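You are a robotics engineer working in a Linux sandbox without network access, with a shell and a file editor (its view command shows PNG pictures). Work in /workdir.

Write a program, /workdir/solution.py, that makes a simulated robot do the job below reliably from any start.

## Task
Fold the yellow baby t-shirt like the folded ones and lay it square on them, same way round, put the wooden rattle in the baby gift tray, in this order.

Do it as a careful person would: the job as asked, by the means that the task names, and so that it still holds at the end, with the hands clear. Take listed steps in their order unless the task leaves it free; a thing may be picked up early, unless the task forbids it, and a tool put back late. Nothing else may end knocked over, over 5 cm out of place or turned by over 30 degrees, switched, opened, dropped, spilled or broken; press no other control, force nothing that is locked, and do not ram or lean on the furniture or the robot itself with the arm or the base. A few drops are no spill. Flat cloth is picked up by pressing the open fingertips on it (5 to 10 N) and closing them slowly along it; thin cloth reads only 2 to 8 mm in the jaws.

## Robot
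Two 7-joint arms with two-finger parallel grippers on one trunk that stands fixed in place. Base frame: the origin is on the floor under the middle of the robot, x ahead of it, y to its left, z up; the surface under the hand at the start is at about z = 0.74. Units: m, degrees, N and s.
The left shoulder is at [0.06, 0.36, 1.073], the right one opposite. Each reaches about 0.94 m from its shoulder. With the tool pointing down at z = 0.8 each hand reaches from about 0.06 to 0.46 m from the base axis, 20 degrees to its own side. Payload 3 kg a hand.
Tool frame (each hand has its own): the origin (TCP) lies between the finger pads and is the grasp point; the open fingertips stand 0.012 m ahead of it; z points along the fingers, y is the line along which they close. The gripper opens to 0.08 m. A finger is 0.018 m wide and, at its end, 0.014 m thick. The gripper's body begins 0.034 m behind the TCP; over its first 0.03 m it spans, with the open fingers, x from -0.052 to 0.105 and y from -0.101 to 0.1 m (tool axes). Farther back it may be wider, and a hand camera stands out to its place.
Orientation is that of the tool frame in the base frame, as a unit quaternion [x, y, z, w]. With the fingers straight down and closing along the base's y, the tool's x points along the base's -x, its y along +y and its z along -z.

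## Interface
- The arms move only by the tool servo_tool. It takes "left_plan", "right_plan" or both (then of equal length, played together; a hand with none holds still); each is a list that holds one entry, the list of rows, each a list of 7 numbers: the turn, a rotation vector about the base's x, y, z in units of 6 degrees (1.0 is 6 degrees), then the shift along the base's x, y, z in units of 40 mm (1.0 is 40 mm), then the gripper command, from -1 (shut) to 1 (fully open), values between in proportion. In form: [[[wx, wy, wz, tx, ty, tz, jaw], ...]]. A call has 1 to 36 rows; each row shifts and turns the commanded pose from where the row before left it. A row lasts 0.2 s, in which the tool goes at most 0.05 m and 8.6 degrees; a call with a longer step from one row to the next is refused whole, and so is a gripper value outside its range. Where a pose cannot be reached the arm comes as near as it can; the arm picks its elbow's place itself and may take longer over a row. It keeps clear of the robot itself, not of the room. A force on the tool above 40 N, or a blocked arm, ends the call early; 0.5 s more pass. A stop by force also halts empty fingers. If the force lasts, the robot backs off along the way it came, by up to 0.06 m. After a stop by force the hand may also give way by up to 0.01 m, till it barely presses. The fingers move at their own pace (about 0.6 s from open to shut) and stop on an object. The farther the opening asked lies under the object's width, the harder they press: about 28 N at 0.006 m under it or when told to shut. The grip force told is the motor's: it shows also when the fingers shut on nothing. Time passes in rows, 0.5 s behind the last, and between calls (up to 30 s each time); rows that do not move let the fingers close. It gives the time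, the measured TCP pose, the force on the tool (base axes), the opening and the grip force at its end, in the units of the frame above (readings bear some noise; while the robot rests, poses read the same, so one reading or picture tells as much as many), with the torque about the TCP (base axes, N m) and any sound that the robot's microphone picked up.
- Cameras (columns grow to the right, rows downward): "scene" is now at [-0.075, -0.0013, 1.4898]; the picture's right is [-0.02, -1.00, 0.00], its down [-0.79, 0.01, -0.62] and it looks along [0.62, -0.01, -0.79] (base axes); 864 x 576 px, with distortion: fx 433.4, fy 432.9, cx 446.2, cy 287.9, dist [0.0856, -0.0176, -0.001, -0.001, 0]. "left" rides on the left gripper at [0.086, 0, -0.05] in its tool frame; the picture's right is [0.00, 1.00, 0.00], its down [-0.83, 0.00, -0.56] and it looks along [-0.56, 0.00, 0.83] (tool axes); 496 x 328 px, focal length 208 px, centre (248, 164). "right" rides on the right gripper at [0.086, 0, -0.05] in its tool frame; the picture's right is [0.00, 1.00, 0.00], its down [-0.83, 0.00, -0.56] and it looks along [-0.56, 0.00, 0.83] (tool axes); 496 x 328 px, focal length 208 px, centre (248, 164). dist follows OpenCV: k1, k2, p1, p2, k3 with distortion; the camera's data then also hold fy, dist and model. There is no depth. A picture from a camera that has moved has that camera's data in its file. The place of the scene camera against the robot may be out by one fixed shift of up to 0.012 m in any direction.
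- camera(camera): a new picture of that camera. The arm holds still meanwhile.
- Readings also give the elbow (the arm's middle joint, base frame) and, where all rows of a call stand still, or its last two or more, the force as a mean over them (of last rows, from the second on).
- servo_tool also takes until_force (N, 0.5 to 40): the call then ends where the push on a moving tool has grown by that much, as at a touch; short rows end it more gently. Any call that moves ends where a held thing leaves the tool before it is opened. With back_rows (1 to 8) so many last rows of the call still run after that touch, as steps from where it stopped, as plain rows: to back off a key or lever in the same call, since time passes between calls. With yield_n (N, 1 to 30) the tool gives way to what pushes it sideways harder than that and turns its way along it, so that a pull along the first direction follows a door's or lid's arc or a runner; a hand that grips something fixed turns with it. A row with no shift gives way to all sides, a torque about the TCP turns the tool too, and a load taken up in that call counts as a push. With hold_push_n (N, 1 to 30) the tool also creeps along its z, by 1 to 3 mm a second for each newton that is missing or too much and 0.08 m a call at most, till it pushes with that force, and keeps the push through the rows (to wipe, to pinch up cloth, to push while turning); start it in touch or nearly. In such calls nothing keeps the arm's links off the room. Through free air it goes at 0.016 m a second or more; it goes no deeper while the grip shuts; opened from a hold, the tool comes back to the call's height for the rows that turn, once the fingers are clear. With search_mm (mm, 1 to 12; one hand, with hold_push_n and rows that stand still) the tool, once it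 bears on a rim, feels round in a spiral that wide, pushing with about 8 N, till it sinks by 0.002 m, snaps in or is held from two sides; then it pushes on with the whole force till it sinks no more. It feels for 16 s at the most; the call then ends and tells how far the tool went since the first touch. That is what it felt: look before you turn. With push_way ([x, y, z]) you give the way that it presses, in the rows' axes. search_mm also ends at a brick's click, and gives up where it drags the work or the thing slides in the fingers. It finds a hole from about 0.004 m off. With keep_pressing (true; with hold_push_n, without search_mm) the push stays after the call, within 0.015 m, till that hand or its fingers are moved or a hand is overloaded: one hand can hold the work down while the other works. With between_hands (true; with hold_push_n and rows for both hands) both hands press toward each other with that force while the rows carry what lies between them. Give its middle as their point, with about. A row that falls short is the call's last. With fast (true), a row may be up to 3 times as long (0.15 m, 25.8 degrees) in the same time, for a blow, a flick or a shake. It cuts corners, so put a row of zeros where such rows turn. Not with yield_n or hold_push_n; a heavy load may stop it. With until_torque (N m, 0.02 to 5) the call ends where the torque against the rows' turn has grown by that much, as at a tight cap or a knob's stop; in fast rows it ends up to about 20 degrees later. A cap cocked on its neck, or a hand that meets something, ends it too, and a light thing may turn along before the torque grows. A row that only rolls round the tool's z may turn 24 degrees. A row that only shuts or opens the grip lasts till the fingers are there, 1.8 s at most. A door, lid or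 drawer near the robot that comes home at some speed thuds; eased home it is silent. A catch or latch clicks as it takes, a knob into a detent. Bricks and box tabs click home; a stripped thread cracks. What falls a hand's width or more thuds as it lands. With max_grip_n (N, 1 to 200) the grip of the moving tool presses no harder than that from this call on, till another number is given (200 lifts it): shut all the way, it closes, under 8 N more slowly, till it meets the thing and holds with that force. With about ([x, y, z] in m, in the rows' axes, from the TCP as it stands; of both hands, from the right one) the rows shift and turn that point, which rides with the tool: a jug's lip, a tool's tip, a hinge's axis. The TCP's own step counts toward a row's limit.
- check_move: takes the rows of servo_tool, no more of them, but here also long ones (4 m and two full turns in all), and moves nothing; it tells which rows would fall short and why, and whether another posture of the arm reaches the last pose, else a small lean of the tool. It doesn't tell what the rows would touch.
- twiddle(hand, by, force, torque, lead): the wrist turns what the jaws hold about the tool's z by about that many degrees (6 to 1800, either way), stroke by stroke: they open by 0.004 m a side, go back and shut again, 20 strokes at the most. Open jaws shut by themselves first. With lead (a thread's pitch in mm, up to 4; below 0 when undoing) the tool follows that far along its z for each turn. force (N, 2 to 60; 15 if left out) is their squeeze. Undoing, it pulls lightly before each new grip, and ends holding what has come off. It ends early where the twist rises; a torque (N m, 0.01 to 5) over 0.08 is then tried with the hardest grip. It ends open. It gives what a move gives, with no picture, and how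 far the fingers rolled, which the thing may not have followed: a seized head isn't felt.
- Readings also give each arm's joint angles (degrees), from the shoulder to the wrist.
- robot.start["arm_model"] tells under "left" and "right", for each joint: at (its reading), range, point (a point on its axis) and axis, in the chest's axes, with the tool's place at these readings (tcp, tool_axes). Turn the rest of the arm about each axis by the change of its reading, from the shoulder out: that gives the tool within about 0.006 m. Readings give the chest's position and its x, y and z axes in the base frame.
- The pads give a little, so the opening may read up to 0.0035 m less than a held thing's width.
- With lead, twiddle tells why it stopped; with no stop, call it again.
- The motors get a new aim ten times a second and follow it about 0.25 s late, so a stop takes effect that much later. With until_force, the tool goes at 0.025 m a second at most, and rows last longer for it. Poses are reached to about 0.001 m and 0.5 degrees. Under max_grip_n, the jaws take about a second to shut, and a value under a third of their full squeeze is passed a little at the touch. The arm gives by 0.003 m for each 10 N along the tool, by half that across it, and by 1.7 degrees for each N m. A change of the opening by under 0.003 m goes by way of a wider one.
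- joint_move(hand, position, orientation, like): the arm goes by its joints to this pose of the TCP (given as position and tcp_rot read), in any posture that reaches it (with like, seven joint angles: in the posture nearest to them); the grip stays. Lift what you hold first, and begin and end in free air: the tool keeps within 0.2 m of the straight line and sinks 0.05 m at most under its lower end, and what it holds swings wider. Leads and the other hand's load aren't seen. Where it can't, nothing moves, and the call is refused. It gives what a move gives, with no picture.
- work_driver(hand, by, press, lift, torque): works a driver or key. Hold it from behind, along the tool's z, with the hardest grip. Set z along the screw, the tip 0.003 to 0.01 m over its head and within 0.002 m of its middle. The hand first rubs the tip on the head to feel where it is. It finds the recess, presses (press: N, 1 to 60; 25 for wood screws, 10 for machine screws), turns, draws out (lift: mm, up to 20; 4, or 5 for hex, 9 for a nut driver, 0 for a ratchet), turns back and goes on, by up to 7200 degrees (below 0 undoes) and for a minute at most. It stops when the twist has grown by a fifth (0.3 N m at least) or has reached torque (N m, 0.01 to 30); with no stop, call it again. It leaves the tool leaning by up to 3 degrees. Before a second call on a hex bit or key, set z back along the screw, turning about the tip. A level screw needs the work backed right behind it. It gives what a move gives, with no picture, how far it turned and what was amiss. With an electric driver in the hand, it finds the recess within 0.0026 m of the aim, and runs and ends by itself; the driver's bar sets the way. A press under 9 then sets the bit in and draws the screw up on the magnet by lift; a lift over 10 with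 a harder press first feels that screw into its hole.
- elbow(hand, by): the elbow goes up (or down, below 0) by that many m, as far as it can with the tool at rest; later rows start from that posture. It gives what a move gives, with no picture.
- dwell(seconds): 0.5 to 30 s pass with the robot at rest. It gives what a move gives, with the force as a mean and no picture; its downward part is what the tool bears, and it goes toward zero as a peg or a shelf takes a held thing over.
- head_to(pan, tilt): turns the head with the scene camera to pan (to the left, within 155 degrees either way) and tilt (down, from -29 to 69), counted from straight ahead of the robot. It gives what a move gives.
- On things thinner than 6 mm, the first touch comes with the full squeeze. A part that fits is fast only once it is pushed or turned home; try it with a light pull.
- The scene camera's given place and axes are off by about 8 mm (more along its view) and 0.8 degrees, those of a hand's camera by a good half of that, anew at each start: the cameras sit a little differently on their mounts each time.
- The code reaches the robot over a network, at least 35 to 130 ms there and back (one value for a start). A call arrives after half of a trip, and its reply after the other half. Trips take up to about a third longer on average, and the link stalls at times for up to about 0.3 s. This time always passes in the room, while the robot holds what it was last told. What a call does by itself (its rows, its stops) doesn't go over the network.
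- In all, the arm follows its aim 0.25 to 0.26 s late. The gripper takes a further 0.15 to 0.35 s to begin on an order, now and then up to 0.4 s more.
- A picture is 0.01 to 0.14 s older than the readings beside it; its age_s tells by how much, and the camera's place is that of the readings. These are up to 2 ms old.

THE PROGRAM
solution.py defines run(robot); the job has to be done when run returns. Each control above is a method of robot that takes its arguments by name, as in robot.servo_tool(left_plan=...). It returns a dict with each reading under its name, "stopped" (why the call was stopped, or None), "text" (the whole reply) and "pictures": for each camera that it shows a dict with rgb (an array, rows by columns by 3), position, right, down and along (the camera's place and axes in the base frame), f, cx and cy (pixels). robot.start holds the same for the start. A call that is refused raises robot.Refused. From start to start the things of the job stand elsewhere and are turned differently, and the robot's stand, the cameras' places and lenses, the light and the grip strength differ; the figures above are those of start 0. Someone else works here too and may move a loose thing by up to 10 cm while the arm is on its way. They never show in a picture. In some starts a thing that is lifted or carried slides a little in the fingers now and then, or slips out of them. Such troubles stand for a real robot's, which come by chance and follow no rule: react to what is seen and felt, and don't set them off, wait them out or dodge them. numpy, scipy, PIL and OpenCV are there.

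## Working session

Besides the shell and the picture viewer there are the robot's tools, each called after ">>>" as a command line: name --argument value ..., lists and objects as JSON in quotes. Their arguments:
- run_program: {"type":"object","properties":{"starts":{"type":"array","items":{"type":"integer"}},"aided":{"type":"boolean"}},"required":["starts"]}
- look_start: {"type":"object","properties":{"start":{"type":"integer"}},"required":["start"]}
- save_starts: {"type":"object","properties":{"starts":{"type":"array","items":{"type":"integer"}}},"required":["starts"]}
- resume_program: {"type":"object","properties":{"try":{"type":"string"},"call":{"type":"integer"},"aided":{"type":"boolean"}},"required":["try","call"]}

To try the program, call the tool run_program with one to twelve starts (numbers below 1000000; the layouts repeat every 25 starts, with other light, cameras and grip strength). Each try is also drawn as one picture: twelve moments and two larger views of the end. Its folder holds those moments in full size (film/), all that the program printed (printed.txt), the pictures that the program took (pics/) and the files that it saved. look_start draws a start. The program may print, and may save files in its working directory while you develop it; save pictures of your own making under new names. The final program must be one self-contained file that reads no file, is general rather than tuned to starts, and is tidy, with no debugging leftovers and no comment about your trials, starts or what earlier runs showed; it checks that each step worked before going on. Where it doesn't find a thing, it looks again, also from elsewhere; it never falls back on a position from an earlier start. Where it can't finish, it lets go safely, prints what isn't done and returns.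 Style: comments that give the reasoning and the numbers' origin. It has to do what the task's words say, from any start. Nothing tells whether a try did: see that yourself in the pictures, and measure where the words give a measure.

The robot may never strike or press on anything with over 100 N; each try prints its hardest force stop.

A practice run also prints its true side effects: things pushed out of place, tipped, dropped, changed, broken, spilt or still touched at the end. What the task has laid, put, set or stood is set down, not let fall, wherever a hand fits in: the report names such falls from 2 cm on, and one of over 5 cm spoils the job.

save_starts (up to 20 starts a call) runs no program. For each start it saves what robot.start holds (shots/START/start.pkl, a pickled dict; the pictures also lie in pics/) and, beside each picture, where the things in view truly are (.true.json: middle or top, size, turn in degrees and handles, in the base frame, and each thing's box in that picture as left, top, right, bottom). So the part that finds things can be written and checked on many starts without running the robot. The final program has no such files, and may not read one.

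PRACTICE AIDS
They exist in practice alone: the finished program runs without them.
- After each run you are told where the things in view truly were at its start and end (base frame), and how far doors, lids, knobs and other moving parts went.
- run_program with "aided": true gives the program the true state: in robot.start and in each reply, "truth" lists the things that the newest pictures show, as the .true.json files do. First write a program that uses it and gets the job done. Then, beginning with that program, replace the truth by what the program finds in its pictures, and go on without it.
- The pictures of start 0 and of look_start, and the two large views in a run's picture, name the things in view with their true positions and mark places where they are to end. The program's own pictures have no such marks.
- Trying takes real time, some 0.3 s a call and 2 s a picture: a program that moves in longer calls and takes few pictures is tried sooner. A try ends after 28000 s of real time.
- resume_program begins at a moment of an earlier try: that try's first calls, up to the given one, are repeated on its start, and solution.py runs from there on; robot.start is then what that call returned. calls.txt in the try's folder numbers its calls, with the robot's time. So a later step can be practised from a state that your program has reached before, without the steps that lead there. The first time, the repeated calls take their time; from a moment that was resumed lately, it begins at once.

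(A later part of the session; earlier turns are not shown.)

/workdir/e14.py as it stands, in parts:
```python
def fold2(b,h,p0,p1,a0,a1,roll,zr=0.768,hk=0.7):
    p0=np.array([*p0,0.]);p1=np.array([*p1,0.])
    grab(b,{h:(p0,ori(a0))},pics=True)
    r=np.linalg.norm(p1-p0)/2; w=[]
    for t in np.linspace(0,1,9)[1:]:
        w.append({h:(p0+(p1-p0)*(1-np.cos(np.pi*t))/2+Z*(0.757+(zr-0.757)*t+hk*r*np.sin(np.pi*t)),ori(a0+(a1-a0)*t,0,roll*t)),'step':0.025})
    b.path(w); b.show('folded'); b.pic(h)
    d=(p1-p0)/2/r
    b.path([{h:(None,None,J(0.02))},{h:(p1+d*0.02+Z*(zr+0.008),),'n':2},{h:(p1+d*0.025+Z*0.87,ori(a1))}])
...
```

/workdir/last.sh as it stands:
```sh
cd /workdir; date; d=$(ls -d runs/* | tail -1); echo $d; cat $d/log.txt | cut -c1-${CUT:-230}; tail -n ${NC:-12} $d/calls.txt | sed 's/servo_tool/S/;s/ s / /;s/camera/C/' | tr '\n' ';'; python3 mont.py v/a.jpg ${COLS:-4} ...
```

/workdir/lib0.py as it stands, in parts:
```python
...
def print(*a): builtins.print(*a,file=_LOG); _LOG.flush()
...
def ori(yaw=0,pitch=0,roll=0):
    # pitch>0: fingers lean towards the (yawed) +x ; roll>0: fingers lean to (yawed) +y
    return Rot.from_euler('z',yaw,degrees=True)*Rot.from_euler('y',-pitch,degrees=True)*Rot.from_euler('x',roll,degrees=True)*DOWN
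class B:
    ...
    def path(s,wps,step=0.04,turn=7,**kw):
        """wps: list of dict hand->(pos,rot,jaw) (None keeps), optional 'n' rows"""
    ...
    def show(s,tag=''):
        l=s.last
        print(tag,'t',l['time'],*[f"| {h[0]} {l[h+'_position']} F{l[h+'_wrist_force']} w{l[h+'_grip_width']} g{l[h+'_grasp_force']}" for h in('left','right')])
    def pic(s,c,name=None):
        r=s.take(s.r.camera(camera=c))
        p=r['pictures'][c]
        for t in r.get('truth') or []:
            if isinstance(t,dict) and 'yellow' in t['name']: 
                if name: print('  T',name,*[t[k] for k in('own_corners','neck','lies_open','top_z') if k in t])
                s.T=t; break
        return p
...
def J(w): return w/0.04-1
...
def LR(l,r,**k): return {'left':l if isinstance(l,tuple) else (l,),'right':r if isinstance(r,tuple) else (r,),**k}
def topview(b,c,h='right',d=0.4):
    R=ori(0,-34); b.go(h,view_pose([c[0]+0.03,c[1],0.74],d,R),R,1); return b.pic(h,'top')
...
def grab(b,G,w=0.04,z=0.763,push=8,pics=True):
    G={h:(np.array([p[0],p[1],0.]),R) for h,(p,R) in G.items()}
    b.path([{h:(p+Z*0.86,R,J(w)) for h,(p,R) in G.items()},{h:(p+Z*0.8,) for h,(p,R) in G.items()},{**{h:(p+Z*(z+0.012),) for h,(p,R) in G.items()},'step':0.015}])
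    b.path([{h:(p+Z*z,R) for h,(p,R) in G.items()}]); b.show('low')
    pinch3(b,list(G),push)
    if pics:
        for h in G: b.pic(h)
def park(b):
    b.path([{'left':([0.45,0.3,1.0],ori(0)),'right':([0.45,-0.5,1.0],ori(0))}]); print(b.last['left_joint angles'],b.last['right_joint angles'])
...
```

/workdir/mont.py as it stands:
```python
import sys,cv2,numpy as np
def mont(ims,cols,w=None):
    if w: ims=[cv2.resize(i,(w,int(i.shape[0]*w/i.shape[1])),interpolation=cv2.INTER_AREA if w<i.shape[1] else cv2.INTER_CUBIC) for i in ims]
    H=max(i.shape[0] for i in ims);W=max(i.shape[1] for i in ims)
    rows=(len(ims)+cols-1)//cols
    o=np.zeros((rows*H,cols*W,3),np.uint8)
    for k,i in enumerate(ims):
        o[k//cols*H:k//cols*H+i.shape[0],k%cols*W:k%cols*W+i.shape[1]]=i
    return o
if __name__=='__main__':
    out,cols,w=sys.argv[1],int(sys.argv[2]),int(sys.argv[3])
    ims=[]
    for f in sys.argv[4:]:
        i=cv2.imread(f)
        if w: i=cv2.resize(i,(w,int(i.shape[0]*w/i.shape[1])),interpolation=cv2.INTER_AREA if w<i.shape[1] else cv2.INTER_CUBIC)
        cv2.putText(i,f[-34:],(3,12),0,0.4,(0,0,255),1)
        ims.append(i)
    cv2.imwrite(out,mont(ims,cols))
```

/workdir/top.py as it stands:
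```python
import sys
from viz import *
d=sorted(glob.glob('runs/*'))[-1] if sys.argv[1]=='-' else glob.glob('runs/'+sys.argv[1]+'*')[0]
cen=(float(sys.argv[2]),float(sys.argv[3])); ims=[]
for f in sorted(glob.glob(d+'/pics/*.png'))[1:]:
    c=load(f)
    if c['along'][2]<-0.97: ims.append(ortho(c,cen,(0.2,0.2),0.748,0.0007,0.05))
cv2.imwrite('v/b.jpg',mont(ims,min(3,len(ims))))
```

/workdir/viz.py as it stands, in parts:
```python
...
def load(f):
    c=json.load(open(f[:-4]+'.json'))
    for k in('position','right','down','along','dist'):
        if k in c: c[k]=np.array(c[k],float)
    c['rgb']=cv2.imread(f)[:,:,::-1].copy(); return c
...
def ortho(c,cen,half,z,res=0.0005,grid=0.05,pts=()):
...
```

View /workdir/v/c.jpg

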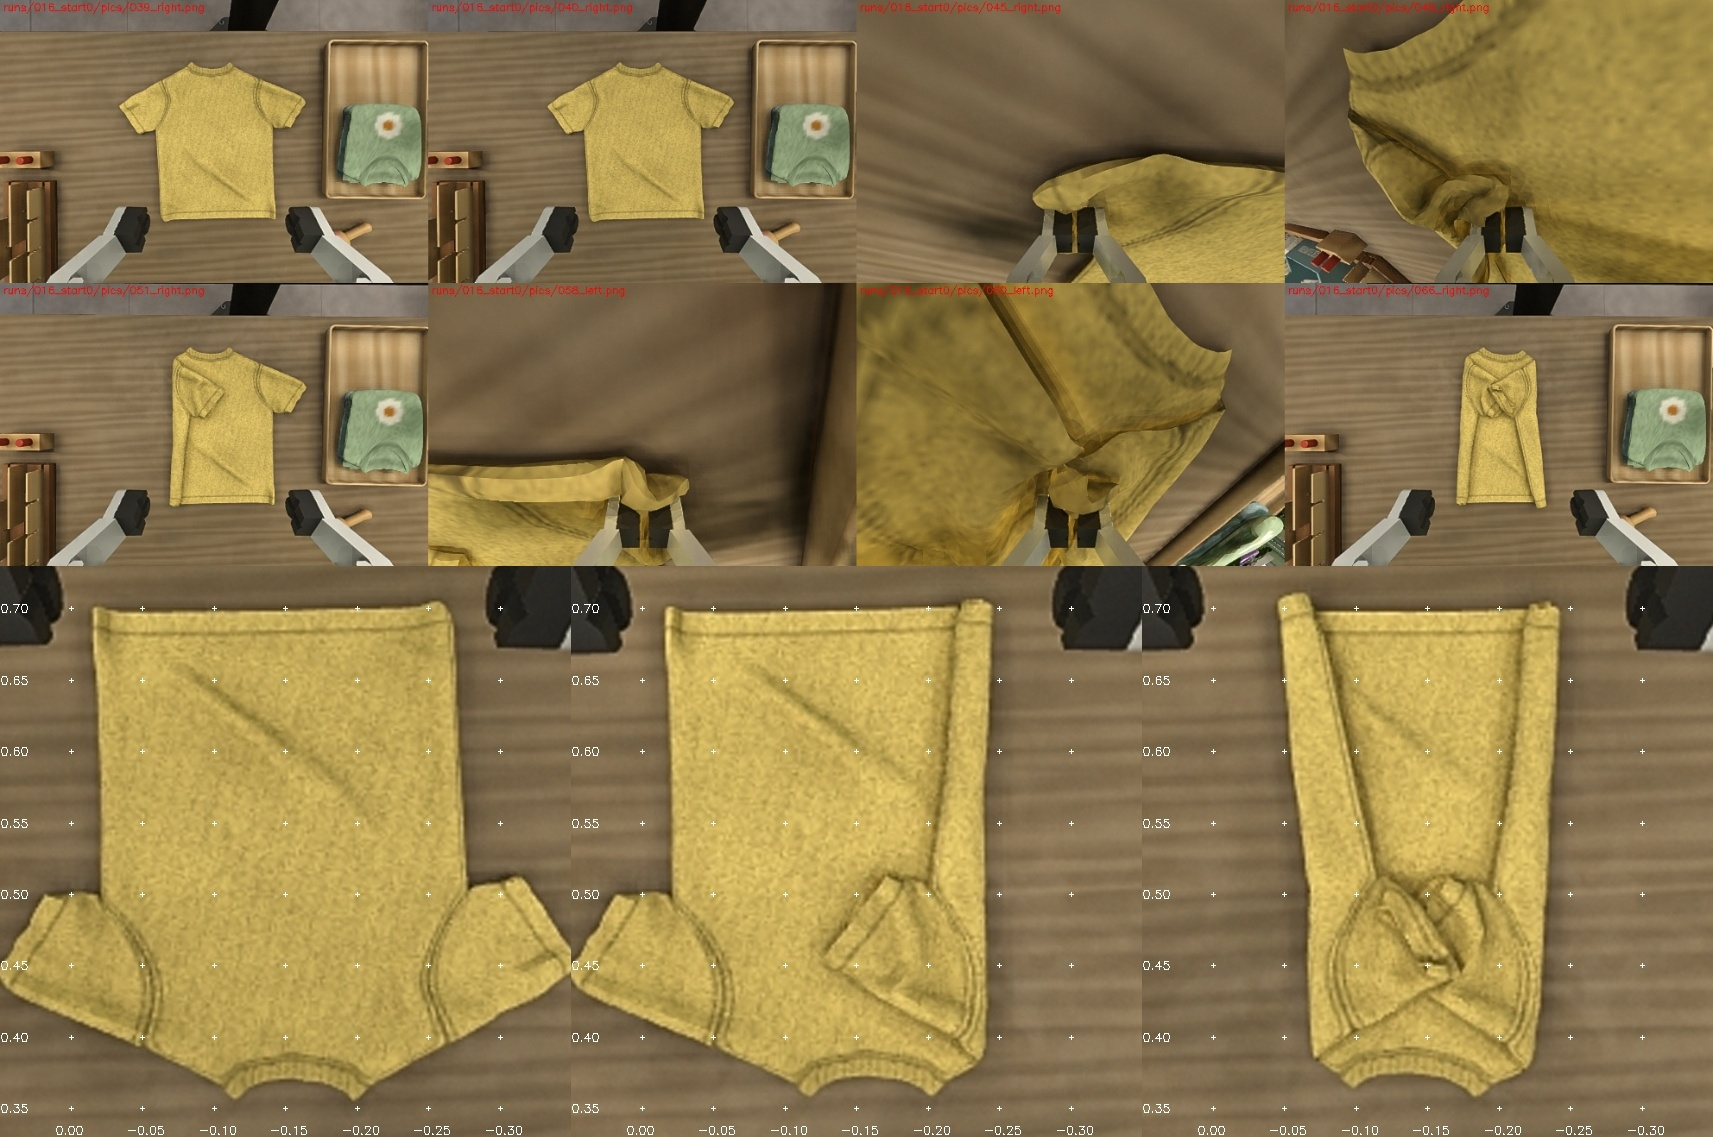

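```bash
cd /workdir; sed -n '1,9p' e14.py | sed 's/pics=True/pics=False/; s/; b.pic(h)$//' >> lib0.py; cat > both.sh <<'E'
cd /workdir; bash last.sh 1; python3 top.py - ${1:-0.53} ${2:--0.15}; python3 - <<'F'
import cv2,numpy as np
a=cv2.imread('v/a.jpg');b=cv2.imread('v/b.jpg');W=1500
a=cv2.resize(a,(W,a.shape[0]*W//a.shape[1]),interpolation=cv2.INTER_AREA)
b=np.pad(b,((0,0),(0,max(0,1713-b.shape[1])),(0,0)));b=cv2.resize(b,(W,b.shape[0]*W//b.shape[1]),interpolation=cv2.INTER_AREA)
cv2.imwrite('v/c.jpg',np.vstack([a,b]))
F
E
cat > e15.py <<'E'
def run(robot):
    b=B(robot)
    t0=time.time()
    b.pic('right')
    c=np.array(b.T['own_corners'])[:,:2]; o=np.array(b.T['neck'])[:2]; u=(c[0]+c[1])/2-o; u/=np.linalg.norm(u); v=np.array([-u[1],u[0]]); a=np.degrees(np.arctan2(u[1],u[0])); o=o-u*0.01
    P=lambda s,t:o+u*s+v*t
    fold2(b,'right',P(0.122,-0.168),P(0.108,-0.005),a+28,a-28,-20,zr=0.765)
    topview(b,[0.5,-0.15]); park(b)
    c=np.array(b.T['own_corners'])[:,:2]; o=np.array(b.T['neck'])[:2]-u*0.01; m=c[0]-v*0.125; u=(m-o)/np.linalg.norm(m-o); v=np.array([-u[1],u[0]]); a=np.degrees(np.arctan2(u[1],u[0]))
    fold2(b,'left',P(0.122,0.168),P(0.108,0.005),a-28,a+28,20,zr=0.768)
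    park(b)
    topview(b,[0.5,-0.15])
    c=np.array(b.T['own_corners'])[:,:2]; o=np.array(b.T['neck'])[:2]; u=(c[0]+c[1])/2-o; Ln=np.linalg.norm(u)+0.01; u/=np.linalg.norm(u); v=np.array([-u[1],u[0]]); a=np.degrees(np.arctan2(u[1],u[0])); o=o-u*0.01
    P3=lambda s,t,z:np.array([*(o+u*s+v*t),z])
    RL=lambda l:ori(a-90,12,l); RR=lambda l:ori(a+90,12,-l)
    b.path([LR((P3(0.25,0.2,0.92),RL(0)),(P3(0.25,-0.2,0.92),RR(0)))])
    grab(b,{'left':(P(Ln-0.012,0.064),RL(0)),'right':(P(Ln-0.012,-0.064),RR(0))}); b.pic('scene')
    s0,s1=Ln-0.012,0.04; w=[]
    for t in np.linspace(0,1,11)[1:]:
        s=s0+(s1-s0)*(1-np.cos(np.pi*t))/2; z=0.757+0.018*t+0.7*(s0-s1)/2*np.sin(np.pi*t)
        w.append(LR((P3(s,0.064,z),RL(-20*t)),(P3(s,-0.064,z),RR(-20*t)),step=0.025))
    b.path(w[:5]); b.show('mid'); b.pic('scene'); b.path(w[5:]); b.show('over'); b.pic('left');b.pic('right');b.pic('scene')
    print(b.last['left_joint angles'],b.last['right_joint angles'])
    b.path([LR((None,None,J(0.025)),(None,None,J(0.025))),LR(P3(s1-0.025,0.064,0.785),P3(s1-0.025,-0.064,0.785),n=2),LR((P3(s1-0.025,0.07,0.88),RL(0)),(P3(s1-0.025,-0.07,0.88),RR(0))),LR(P3(0.1,0.25,0.95),P3(0.1,-0.2,0.95))])
    park(b)
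    topview(b,[0.5,-0.15])
    print(time.time()-t0)
E
cat lib0.py e15.py > solution.py
```

```text
(no output)
```

>>> resume_program --try "runs/015_start0" --call 28 --aided true

```text
start 0: the program ran to its end; ended at 128 s after 34 calls; force stops 0; side effects: none; picture: runs/017_start0/film.png
truly, at the start (base frame, m): yellow baby t-shirt middle [0.489, -0.143, 0.761], its own corners (two of the hem, then the upper outer ends) [[0.415, -0.211, 0.742], [0.467, -0.204, 0.761], [0.567, -0.237, 0.743], [0.467, -0.045, 0.741]], the middle of its top edge [0.569, -0.186, 0.748], 26% lying open; wooden rattle middle [0.734, 0.141, 0.76], turned -70.0 degrees; tray top [0.482, 0.197, 0.745], turned -91.0 degrees; folded baby t-shirt middle [0.537, 0.195, 0.775], turned -90.0 degrees; long lavender rose middle [0.696, 0.368, 0.754], turned 180.0 degrees; folded baby t-shirt middle [0.537, 0.194, 0.755], turned -91.0 degrees; short lavender rose middle [0.574, 0.412, 0.754], turned 0.0 degrees; long lavender rose middle [0.696, 0.457, 0.754], turned 180.0 degrees; baby gift tray middle [0.482, 0.197, 0.751], turned -91.0 degrees; handle peg middle [0.565, -0.531, 0.771], turned -90.0 degrees; short lavender rose middle [0.574, 0.502, 0.754], turned 0.0 degrees; peg block middle [0.565, -0.555, 0.757], turned -90.0 degrees; handle peg middle [0.565, -0.579, 0.771], turned -90.0 degrees; short divider middle [0.675, -0.555, 0.768], turned 0.0 degrees; long divider middle [0.75, -0.519, 0.768], turned 0.0 degrees; short lavender rose middle [0.575, 0.562, 0.754], turned 0.0 degrees
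truly, at the end (base frame, m): yellow baby t-shirt middle [0.448, -0.155, 0.753], its own corners (two of the hem, then the upper outer ends) [[0.336, -0.107, 0.751], [0.351, -0.197, 0.755], [0.451, -0.144, 0.752], [0.437, -0.182, 0.754]], the middle of its top edge [0.381, -0.159, 0.742], 29% lying open; wooden rattle middle [0.734, 0.141, 0.76], turned -70.0 degrees; tray top [0.482, 0.197, 0.745], turned -91.0 degrees; folded baby t-shirt middle [0.537, 0.195, 0.775], turned -90.0 degrees; long lavender rose middle [0.696, 0.368, 0.754], turned 180.0 degrees; baby gift tray middle [0.482, 0.197, 0.751], turned -91.0 degrees; folded baby t-shirt middle [0.537, 0.194, 0.755], turned -91.0 degrees; long lavender rose middle [0.696, 0.457, 0.754], turned 180.0 degrees; short lavender rose middle [0.574, 0.412, 0.754], turned 0.0 degrees; short lavender rose middle [0.574, 0.502, 0.754], turned 0.0 degrees; short lavender rose middle [0.575, 0.562, 0.754], turned 0.0 degrees
```

```bash
cd /workdir; bash both.sh
```

```text
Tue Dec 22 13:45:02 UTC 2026
runs/017_start0
low t 58.7 | l [0.4504, 0.2998, 1.0003] F[-0.7, 1.1, 0.1] w0.0304 g0.0 | r [0.4874, -0.3191, 0.7633] F[0.8, 0.2, -0.7] w0.04 g0.0
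pinched t 61.3 | l [0.4503, 0.2999, 1.0003] F[-0.1, 0.1, 0.0] w0.0304 g0.1 | r [0.4878, -0.3195, 0.7554] F[-1.9, 1.7, 8.2] w0.0026 g28.2
folded t 65.2 | l [0.4504, 0.2998, 1.0003] F[-0.2, -0.2, -0.4] w0.0304 g0.1 | r [0.4656, -0.1582, 0.7625] F[0.1, -0.1, -0.2] w0.0026 g28.0
  T top [[0.696, -0.016, 0.749], [0.696, -0.193, 0.748], [0.457, -0.163, 0.765], [0.431, 0.044, 0.745]] [0.369, -0.16, 0.742] 0.76 0.781
[-2.5, -21.7, 11.4, 152.3, 5.5, 49.1, 4.5] [-3.0, -18.2, -17.1, 148.4, -7.2, 49.4, -14.7]
low t 81.3 | l [0.4719, 0.0132, 0.7618] F[0.2, -0.8, 0.3] w0.0403 g0.1 | r [0.4501, -0.5028, 1.0023] F[-0.4, 0.8, 0.2] w0.08 g0.1
pinched t 83.7 | l [0.4728, 0.0126, 0.755] F[0.8, 2.1, 6.3] w0.0037 g28.3 | r [0.4502, -0.5029, 1.0023] F[0.1, 0.5, 0.2] w0.08 g0.1
folded t 87.7 | l [0.4644, -0.1479, 0.7659] F[0.6, 0.4, 1.4] w0.0037 g28.1 | r [0.4503, -0.5029, 1.0023] F[-0.3, 0.1, -0.3] w0.08 g0.0
[14.5, -20.9, -6.3, 152.1, -3.0, 48.9, 10.1] [-2.9, -18.3, -16.9, 148.7, -7.1, 49.1, -14.3]
  T top [[0.697, -0.099, 0.748], [0.695, -0.194, 0.749], [0.442, -0.137, 0.753], [0.44, -0.173, 0.781]] [0.371, -0.146, 0.742] 0.55 0.784
low t 109.6 | l [0.6825, -0.0828, 0.7629] F[-0.7, -0.1, -0.1] w0.0406 g0.1 | r [0.6848, -0.2108, 0.7628] F[0.1, -0.6, 0.5] w0.0395 g0.1
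pinched t 112.2 | l [0.6829, -0.0852, 0.7567] F[-1.3, 1.0, 8.8] w0.0046 g28.2 | r [0.6851, -0.2085, 0.7573] F[-1.5, -0.9, 8.1] w0.0047 g28.1
mid t 115.3 | l [0.5428, -0.081, 0.8588] F[0.3, -0.3, 0.3] w0.0045 g27.4 | r [0.5401, -0.2116, 0.8597] F[-0.4, 0.6, 0.2] w0.0047 g27.6
over t 118.2 | l [0.3997, -0.083, 0.7752] F[0.0, 0.3, 0.5] w0.0046 g27.9 | r [0.4022, -0.2091, 0.7774] F[-0.1, 0.5, 0.3] w0.0046 g27.8
[27.9, 35.9, 20.3, 119.2, 19.0, 34.4, -63.5] [2.3, 18.2, 16.0, 147.9, 22.4, 32.7, -94.7]
[-1.6, -21.4, 10.3, 152.4, 4.8, 49.0, 5.0] [-33.9, -18.4, 14.5, 149.2, 5.8, 48.7, -23.6]
  T top [[0.336, -0.107, 0.751], [0.351, -0.197, 0.755], [0.451, -0.144, 0.752], [0.437, -0.182, 0.754]] [0.381, -0.159, 0.742] 0.29 0.781
165.12346839904785
51 112.4 C;52 112.6 C;53 115.3 S;54 115.4 C;55 118.2 S;56 118.3 C;57 118.5 C;58 118.6 C;59 121.8 S;60 125.0 S;61 127.7 S;62 127.8 C;
```

View /workdir/v/c.jpg

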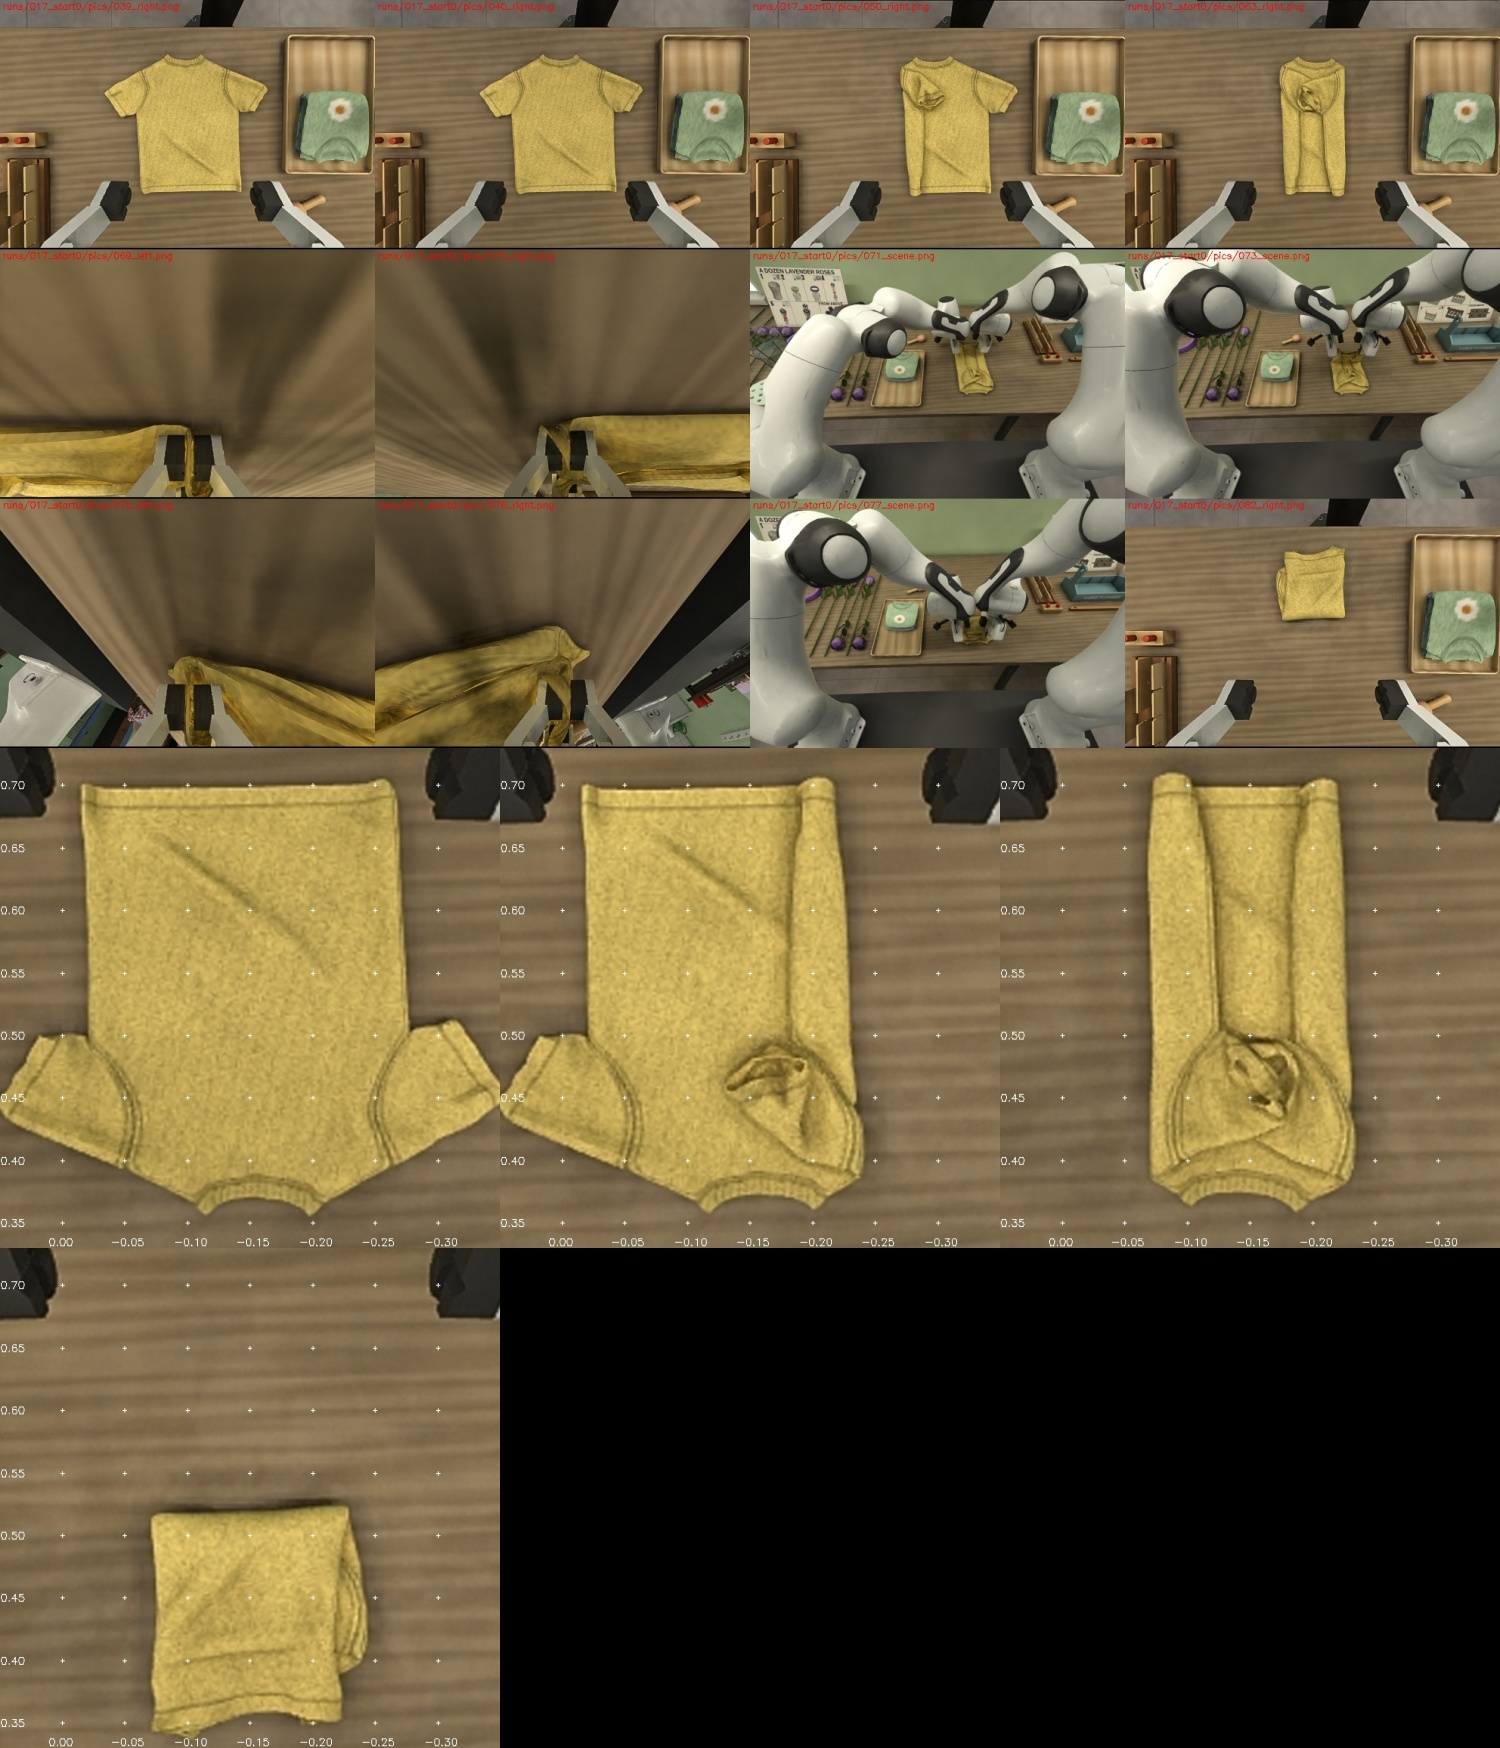

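```bash
cd /workdir; cat > e16.py <<'E'
def run(robot):
    b=B(robot)
    t0=time.time()
    o=np.array([0.361,-0.146]);a=0;u=np.array([1.,0]);v=np.array([0,1.])
    P=lambda s,t:o+u*s+v*t
    P3=lambda s,t,z:np.array([*(o+u*s+v*t),z])
    RL=lambda l:ori(a-90,12,l); RR=lambda l:ori(a+90,12,-l)
    s0,s1=0.324,0.075; w=[]
    for t in np.linspace(0,1,11)[1:]:
        s=s0+(s1-s0)*(1-np.cos(np.pi*t))/2; z=0.757+0.025*t+0.7*(s0-s1)/2*np.sin(np.pi*t)
        w.append(LR((P3(s,0.063,z),RL(-25*t)),(P3(s,-0.063,z),RR(-25*t)),step=0.025))
    b.path(w); b.show('over'); b.pic('left','over');b.pic('right')
    b.path([LR((None,None,J(0.03)),(None,None,J(0.03))),LR(P3(s1-0.005,0.064,0.82),P3(s1-0.005,-0.064,0.82),n=3),LR((P3(s1-0.025,0.07,0.88),RL(0)),(P3(s1-0.025,-0.07,0.88),RR(0))),LR(P3(0.1,0.25,0.95),P3(0.1,-0.2,0.95))])
    park(b)
    topview(b,[0.5,-0.15])
    o=np.array(b.T['neck'])[:2]-u*0.01
    b.path([LR((P3(0.05,0.2,0.92),RL(0)),(P3(0.05,-0.2,0.92),RR(0)))])
    grab(b,{'left':(P(0.028,0.062),RL(8)),'right':(P(0.028,-0.062),RR(8))},w=0.05,z=0.768)
    b.path([LR(P3(0.04,0.062,0.80),P3(0.04,-0.062,0.80),step=0.02),LR((P3(0.12,0.062,0.93),RL(0)),(P3(0.12,-0.062,0.93),RR(0)),step=0.025),LR(P3(0.12,0.062,1.02),P3(0.12,-0.062,1.02))]); b.show('up'); b.pic('scene','up'); b.pic('left'); b.pic('right')
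    o=np.array([0.537,0.195])
    W=lambda s,z,l=0,st=0.025:LR((P3(s,0.062,z),RL(l)),(P3(s,-0.062,z),RR(l)),step=st)
    b.path([W(-0.085,1.02)]); b.pic('scene','above')
    b.path([W(-0.085,0.95),W(-0.03,0.91,10),W(0.02,0.86,20),W(0.04,0.815,25,0.015)]); b.show('laid'); b.pic('scene','laid'); b.pic('left'); b.pic('right')
    print(b.last['left_joint angles'],b.last['right_joint angles'])
    b.path([LR((None,None,J(0.03)),(None,None,J(0.03))),W(0.05,0.87,25,0.015),W(0.03,0.95)])
    park(b)
    topview(b,[0.5,0.195],'left')
    print(time.time()-t0)
E
cat lib0.py e16.py > solution.py
cat > top.py <<'E'
import sys
from viz import *
d=sorted(glob.glob('runs/*'))[-1] if sys.argv[1]=='-' else glob.glob('runs/'+sys.argv[1]+'*')[0]
ims=[]
for f in sorted(glob.glob(d+'/pics/*.png'))[1:]:
    c=load(f)
    if c['along'][2]<-0.97 and c['position'][2]>1.0: ims.append(ortho(c,c['position'][:2],(0.2,0.2),0.748 if c['position'][1]<0.03 else 0.79,0.0007,0.05))
cv2.imwrite('v/b.jpg',mont(ims,min(3,len(ims))))
E
```

```text
(no output)
```

>>> resume_program --try "runs/017_start0" --call 52 --aided true

```text
start 0: the program ran to its end; ended at 163 s after 27 calls; force stops 0; side effects: none; picture: runs/018_start0/film.png
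truly, at the start (base frame, m): yellow baby t-shirt middle [0.489, -0.143, 0.761], its own corners (two of the hem, then the upper outer ends) [[0.415, -0.211, 0.742], [0.467, -0.204, 0.761], [0.567, -0.237, 0.743], [0.467, -0.045, 0.741]], the middle of its top edge [0.569, -0.186, 0.748], 26% lying open; wooden rattle middle [0.734, 0.141, 0.76], turned -70.0 degrees; tray top [0.482, 0.197, 0.745], turned -91.0 degrees; folded baby t-shirt middle [0.537, 0.195, 0.775], turned -90.0 degrees; long lavender rose middle [0.696, 0.368, 0.754], turned 180.0 degrees; folded baby t-shirt middle [0.537, 0.194, 0.755], turned -91.0 degrees; short lavender rose middle [0.574, 0.412, 0.754], turned 0.0 degrees; long lavender rose middle [0.696, 0.457, 0.754], turned 180.0 degrees; baby gift tray middle [0.482, 0.197, 0.751], turned -91.0 degrees; handle peg middle [0.565, -0.531, 0.771], turned -90.0 degrees; short lavender rose middle [0.574, 0.502, 0.754], turned 0.0 degrees; peg block middle [0.565, -0.555, 0.757], turned -90.0 degrees; handle peg middle [0.565, -0.579, 0.771], turned -90.0 degrees; short divider middle [0.675, -0.555, 0.768], turned 0.0 degrees; long divider middle [0.75, -0.519, 0.768], turned 0.0 degrees; short lavender rose middle [0.575, 0.562, 0.754], turned 0.0 degrees
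truly, at the end (base frame, m): yellow baby t-shirt middle [0.503, 0.203, 0.787], its own corners (two of the hem, then the upper outer ends) [[0.628, 0.225, 0.796], [0.625, 0.145, 0.797], [0.431, 0.178, 0.773], [0.403, 0.246, 0.748]], the middle of its top edge [0.417, 0.135, 0.749], 46% lying open; wooden rattle middle [0.734, 0.141, 0.76], turned -70.0 degrees; handle peg middle [0.565, -0.531, 0.771], turned -90.0 degrees; handle peg middle [0.565, -0.579, 0.771], turned -90.0 degrees; folded baby t-shirt middle [0.537, 0.195, 0.775], turned -90.0 degrees; peg block middle [0.565, -0.555, 0.757], turned -90.0 degrees; folded baby t-shirt middle [0.537, 0.194, 0.755], turned -91.0 degrees; baby gift tray middle [0.482, 0.197, 0.751], turned -91.0 degrees; short divider middle [0.675, -0.555, 0.768], turned 0.0 degrees; long lavender rose middle [0.696, 0.368, 0.754], turned 180.0 degrees; short lavender rose middle [0.574, 0.412, 0.754], turned 0.0 degrees; long divider middle [0.75, -0.519, 0.768], turned 0.0 degrees; long lavender rose middle [0.696, 0.457, 0.754], turned 180.0 degrees; short divider middle [0.75, -0.591, 0.768], turned 0.0 degrees; divider stand middle [0.75, -0.555, 0.749], turned 0.0 degrees; short lavender rose middle [0.574, 0.502, 0.754], turned 0.0 degrees
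```

```bash
cd /workdir; bash both.sh
```

```text
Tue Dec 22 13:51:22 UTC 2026
runs/018_start0
over t 117.3 | l [0.435, -0.0839, 0.7761] F[0.7, -1.2, 0.6] w0.0044 g27.8 | r [0.4356, -0.2087, 0.7754] F[0.3, 0.2, 0.7] w0.0046 g27.8
  T over [[0.446, -0.098, 0.772], [0.432, -0.194, 0.768], [0.451, -0.144, 0.752], [0.439, -0.181, 0.748]] [0.382, -0.158, 0.742] 0.27 0.788
[0.8, -21.3, 8.1, 152.1, 4.2, 49.1, 5.8] [-31.1, -17.2, 11.6, 148.3, 4.8, 48.8, -22.8]
  T top [[0.372, -0.106, 0.753], [0.387, -0.199, 0.761], [0.454, -0.144, 0.753], [0.442, -0.181, 0.754]] [0.384, -0.158, 0.742] 0.28 0.778
low t 135.2 | l [0.402, -0.0959, 0.7684] F[0.0, -0.5, 0.5] w0.0499 g0.1 | r [0.4019, -0.2192, 0.7687] F[1.0, 0.2, 0.5] w0.0502 g0.2
pinched t 141.6 | l [0.405, -0.1, 0.7596] F[0.4, 1.2, 8.7] w0.0065 g10.2 | r [0.4044, -0.2173, 0.757] F[-1.2, -1.3, 9.0] w0.0043 g27.8
up t 145.2 | l [0.4923, -0.0966, 1.0148] F[0.2, -0.6, -0.5] w0.0048 g27.6 | r [0.4935, -0.2196, 1.0171] F[0.2, 0.5, 0.8] w0.0043 g28.0
  T up [[0.484, -0.105, 0.994], [0.489, -0.202, 1.021], [0.482, -0.12, 0.772], [0.465, -0.161, 0.765]] [0.445, -0.131, 0.742] 0.14 1.029
  T above [[0.444, 0.25, 1.0], [0.448, 0.153, 1.025], [0.436, 0.182, 0.782], [0.399, 0.206, 0.773]] [0.421, 0.143, 0.748] 0.16 1.035
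laid t 153.3 | l [0.5781, 0.2587, 0.8146] F[-0.4, -0.2, 0.6] w0.0048 g27.6 | r [0.5737, 0.1309, 0.8157] F[-0.5, 0.7, 0.4] w0.0039 g27.2
  T laid [[0.576, 0.252, 0.797], [0.57, 0.15, 0.819], [0.431, 0.178, 0.773], [0.402, 0.246, 0.748]] [0.417, 0.135, 0.75] 0.38 0.83
[-18.7, 29.3, 33.6, 143.0, 30.1, -17.5, -110.7] [40.4, 42.6, 0.6, 103.1, -46.3, 11.0, -3.1]
[-14.7, -23.0, 23.7, 151.7, 11.8, 50.0, -0.2] [-28.6, -18.2, 9.1, 149.0, 3.8, 49.1, -22.3]
  T top [[0.628, 0.225, 0.796], [0.625, 0.145, 0.797], [0.431, 0.178, 0.773], [0.403, 0.246, 0.748]] [0.417, 0.135, 0.749] 0.46 0.825
174.82891941070557
68 145.4 C;69 145.5 C;70 149.1 S;71 149.3 C;72 153.3 S;73 153.3 C;74 153.5 C;75 153.6 C;76 156.5 S;77 160.5 S;78 162.9 S;79 163.0 C;
```

View /workdir/v/c.jpg

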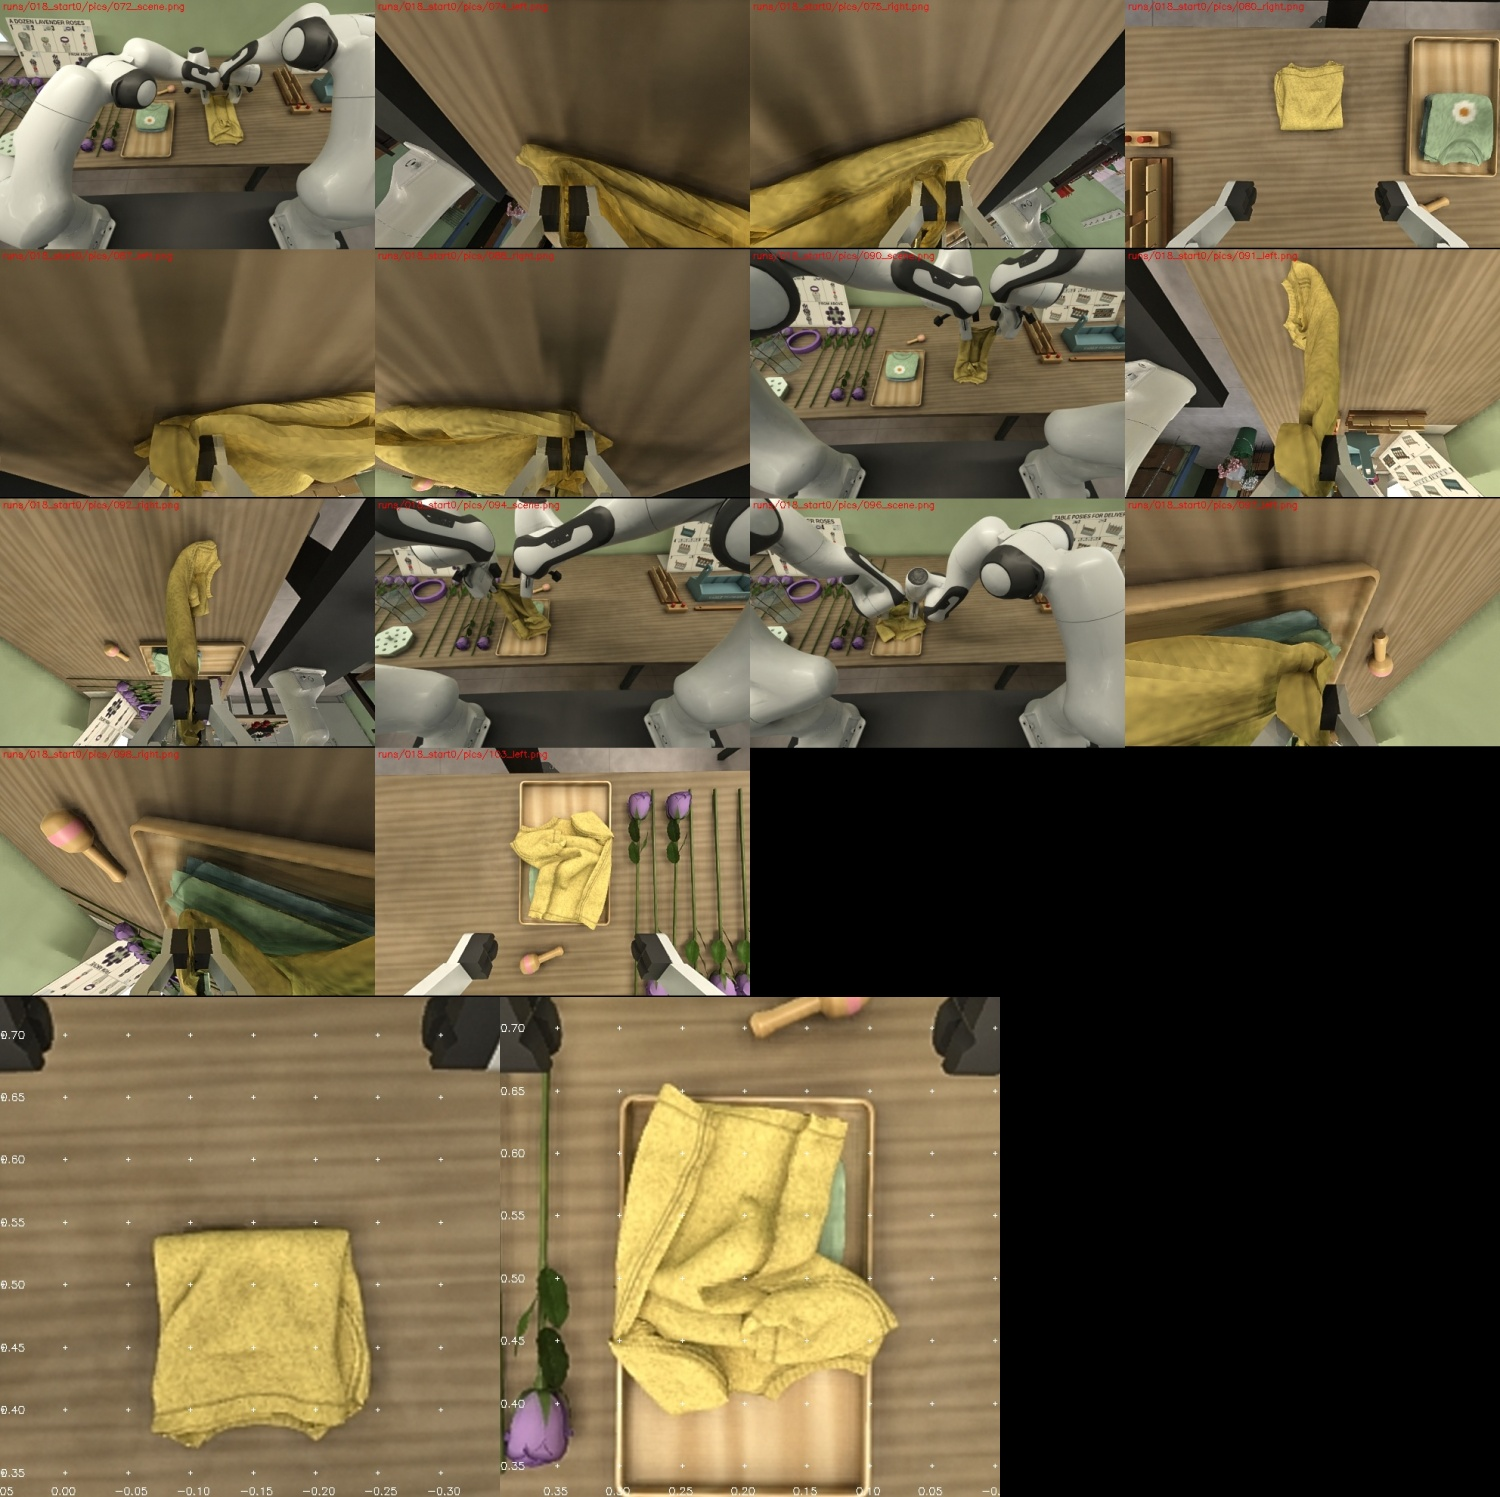

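```bash
cd /workdir; python3 - <<'E'
s=open('e16.py').read()
s=s.replace('0.324,0.075','0.324,0.108').replace("P(0.028,0.062),RL(8)),'right':(P(0.028,-0.062),RR(8))},w=0.05,z=0.768","P(0.042,0.068),RL(6)),'right':(P(0.042,-0.06),RR(6))},w=0.05,z=0.768,push=10")
s=s[:s.index("    b.path([LR(P3(0.04,0.062,0.80)")]+"    b.path([LR(P3(0.05,0.068,0.83),P3(0.05,-0.06,0.83),step=0.02)]); b.show('up'); b.pic('left','up'); b.pic('right')\n"
open('e17.py','w').write(s)
E
cat lib0.py e17.py > solution.py
```

```text
(no output)
```

>>> resume_program --try "runs/017_start0" --call 52 --aided true

```text
start 0: the program ran to its end; ended at 142 s after 16 calls; force stops 0; side effects: bg tee is still touched; picture: runs/019_start0/film.png
truly, at the start (base frame, m): yellow baby t-shirt middle [0.489, -0.143, 0.761], its own corners (two of the hem, then the upper outer ends) [[0.415, -0.211, 0.742], [0.467, -0.204, 0.761], [0.567, -0.237, 0.743], [0.467, -0.045, 0.741]], the middle of its top edge [0.569, -0.186, 0.748], 26% lying open; wooden rattle middle [0.734, 0.141, 0.76], turned -70.0 degrees; tray top [0.482, 0.197, 0.745], turned -91.0 degrees; folded baby t-shirt middle [0.537, 0.195, 0.775], turned -90.0 degrees; long lavender rose middle [0.696, 0.368, 0.754], turned 180.0 degrees; folded baby t-shirt middle [0.537, 0.194, 0.755], turned -91.0 degrees; short lavender rose middle [0.574, 0.412, 0.754], turned 0.0 degrees; long lavender rose middle [0.696, 0.457, 0.754], turned 180.0 degrees; baby gift tray middle [0.482, 0.197, 0.751], turned -91.0 degrees; handle peg middle [0.565, -0.531, 0.771], turned -90.0 degrees; short lavender rose middle [0.574, 0.502, 0.754], turned 0.0 degrees; peg block middle [0.565, -0.555, 0.757], turned -90.0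 degrees; handle peg middle [0.565, -0.579, 0.771], turned -90.0 degrees; short divider middle [0.675, -0.555, 0.768], turned 0.0 degrees; long divider middle [0.75, -0.519, 0.768], turned 0.0 degrees; short lavender rose middle [0.575, 0.562, 0.754], turned 0.0 degrees
truly, at the end (base frame, m): yellow baby t-shirt middle [0.465, -0.161, 0.776], its own corners (two of the hem, then the upper outer ends) [[0.456, -0.106, 0.811], [0.442, -0.197, 0.825], [0.446, -0.144, 0.786], [0.441, -0.182, 0.804]], the middle of its top edge [0.406, -0.154, 0.807], 22% lying open; wooden rattle middle [0.734, 0.141, 0.76], turned -70.0 degrees; tray top [0.482, 0.197, 0.745], turned -91.0 degrees; baby gift tray middle [0.482, 0.197, 0.751], turned -91.0 degrees; folded baby t-shirt middle [0.537, 0.195, 0.775], turned -90.0 degrees; folded baby t-shirt middle [0.537, 0.194, 0.755], turned -91.0 degrees; handle peg middle [0.565, -0.531, 0.771], turned -90.0 degrees; peg block middle [0.565, -0.555, 0.757], turned -90.0 degrees; handle peg middle [0.565, -0.579, 0.771], turned -90.0 degrees; short divider middle [0.675, -0.555, 0.768], turned 0.0 degrees
```

```bash
cd /workdir; bash both.sh
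```

```text
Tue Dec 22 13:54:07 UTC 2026
runs/019_start0
over t 117.5 | l [0.468, -0.0835, 0.777] F[0.6, -1.2, 0.6] w0.0044 g27.8 | r [0.4684, -0.2093, 0.7761] F[0.3, 0.2, 0.7] w0.0046 g27.8
  T over [[0.478, -0.098, 0.773], [0.465, -0.194, 0.769], [0.453, -0.144, 0.75], [0.446, -0.183, 0.758]] [0.383, -0.157, 0.742] 0.3 0.788
[-0.9, -21.2, 9.7, 151.9, 5.1, 49.5, 4.9] [-31.1, -17.4, 11.6, 148.4, 4.1, 49.0, -22.7]
  T top [[0.461, -0.111, 0.784], [0.456, -0.194, 0.782], [0.456, -0.144, 0.751], [0.448, -0.183, 0.759]] [0.385, -0.155, 0.742] 0.3 0.792
low t 134.1 | l [0.4166, -0.0867, 0.7686] F[1.1, -0.6, 0.7] w0.0499 g0.0 | r [0.4165, -0.2152, 0.7679] F[0.3, 0.3, -0.1] w0.0503 g0.1
pinched t 140.5 | l [0.4197, -0.09, 0.7578] F[0.7, 1.4, 10.1] w0.0042 g8.1 | r [0.4208, -0.2126, 0.7581] F[3.2, 0.7, 11.9] w0.0064 g8.6
up t 142.1 | l [0.4225, -0.085, 0.8254] F[0.9, -0.2, 0.5] w0.0039 g7.6 | r [0.4207, -0.2149, 0.8262] F[1.4, 0.8, -1.3] w0.0048 g28.4
  T up [[0.456, -0.106, 0.811], [0.441, -0.197, 0.825], [0.446, -0.144, 0.786], [0.441, -0.182, 0.804]] [0.406, -0.154, 0.807] 0.22 0.841
57 124.6 S;58 127.2 S;59 127.3 C;60 130.9 S;61 133.1 S;62 134.1 S;63 140.5 S;64 140.6 C;65 140.7 C;66 142.1 S;67 142.2 C;68 142.3 C;
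```

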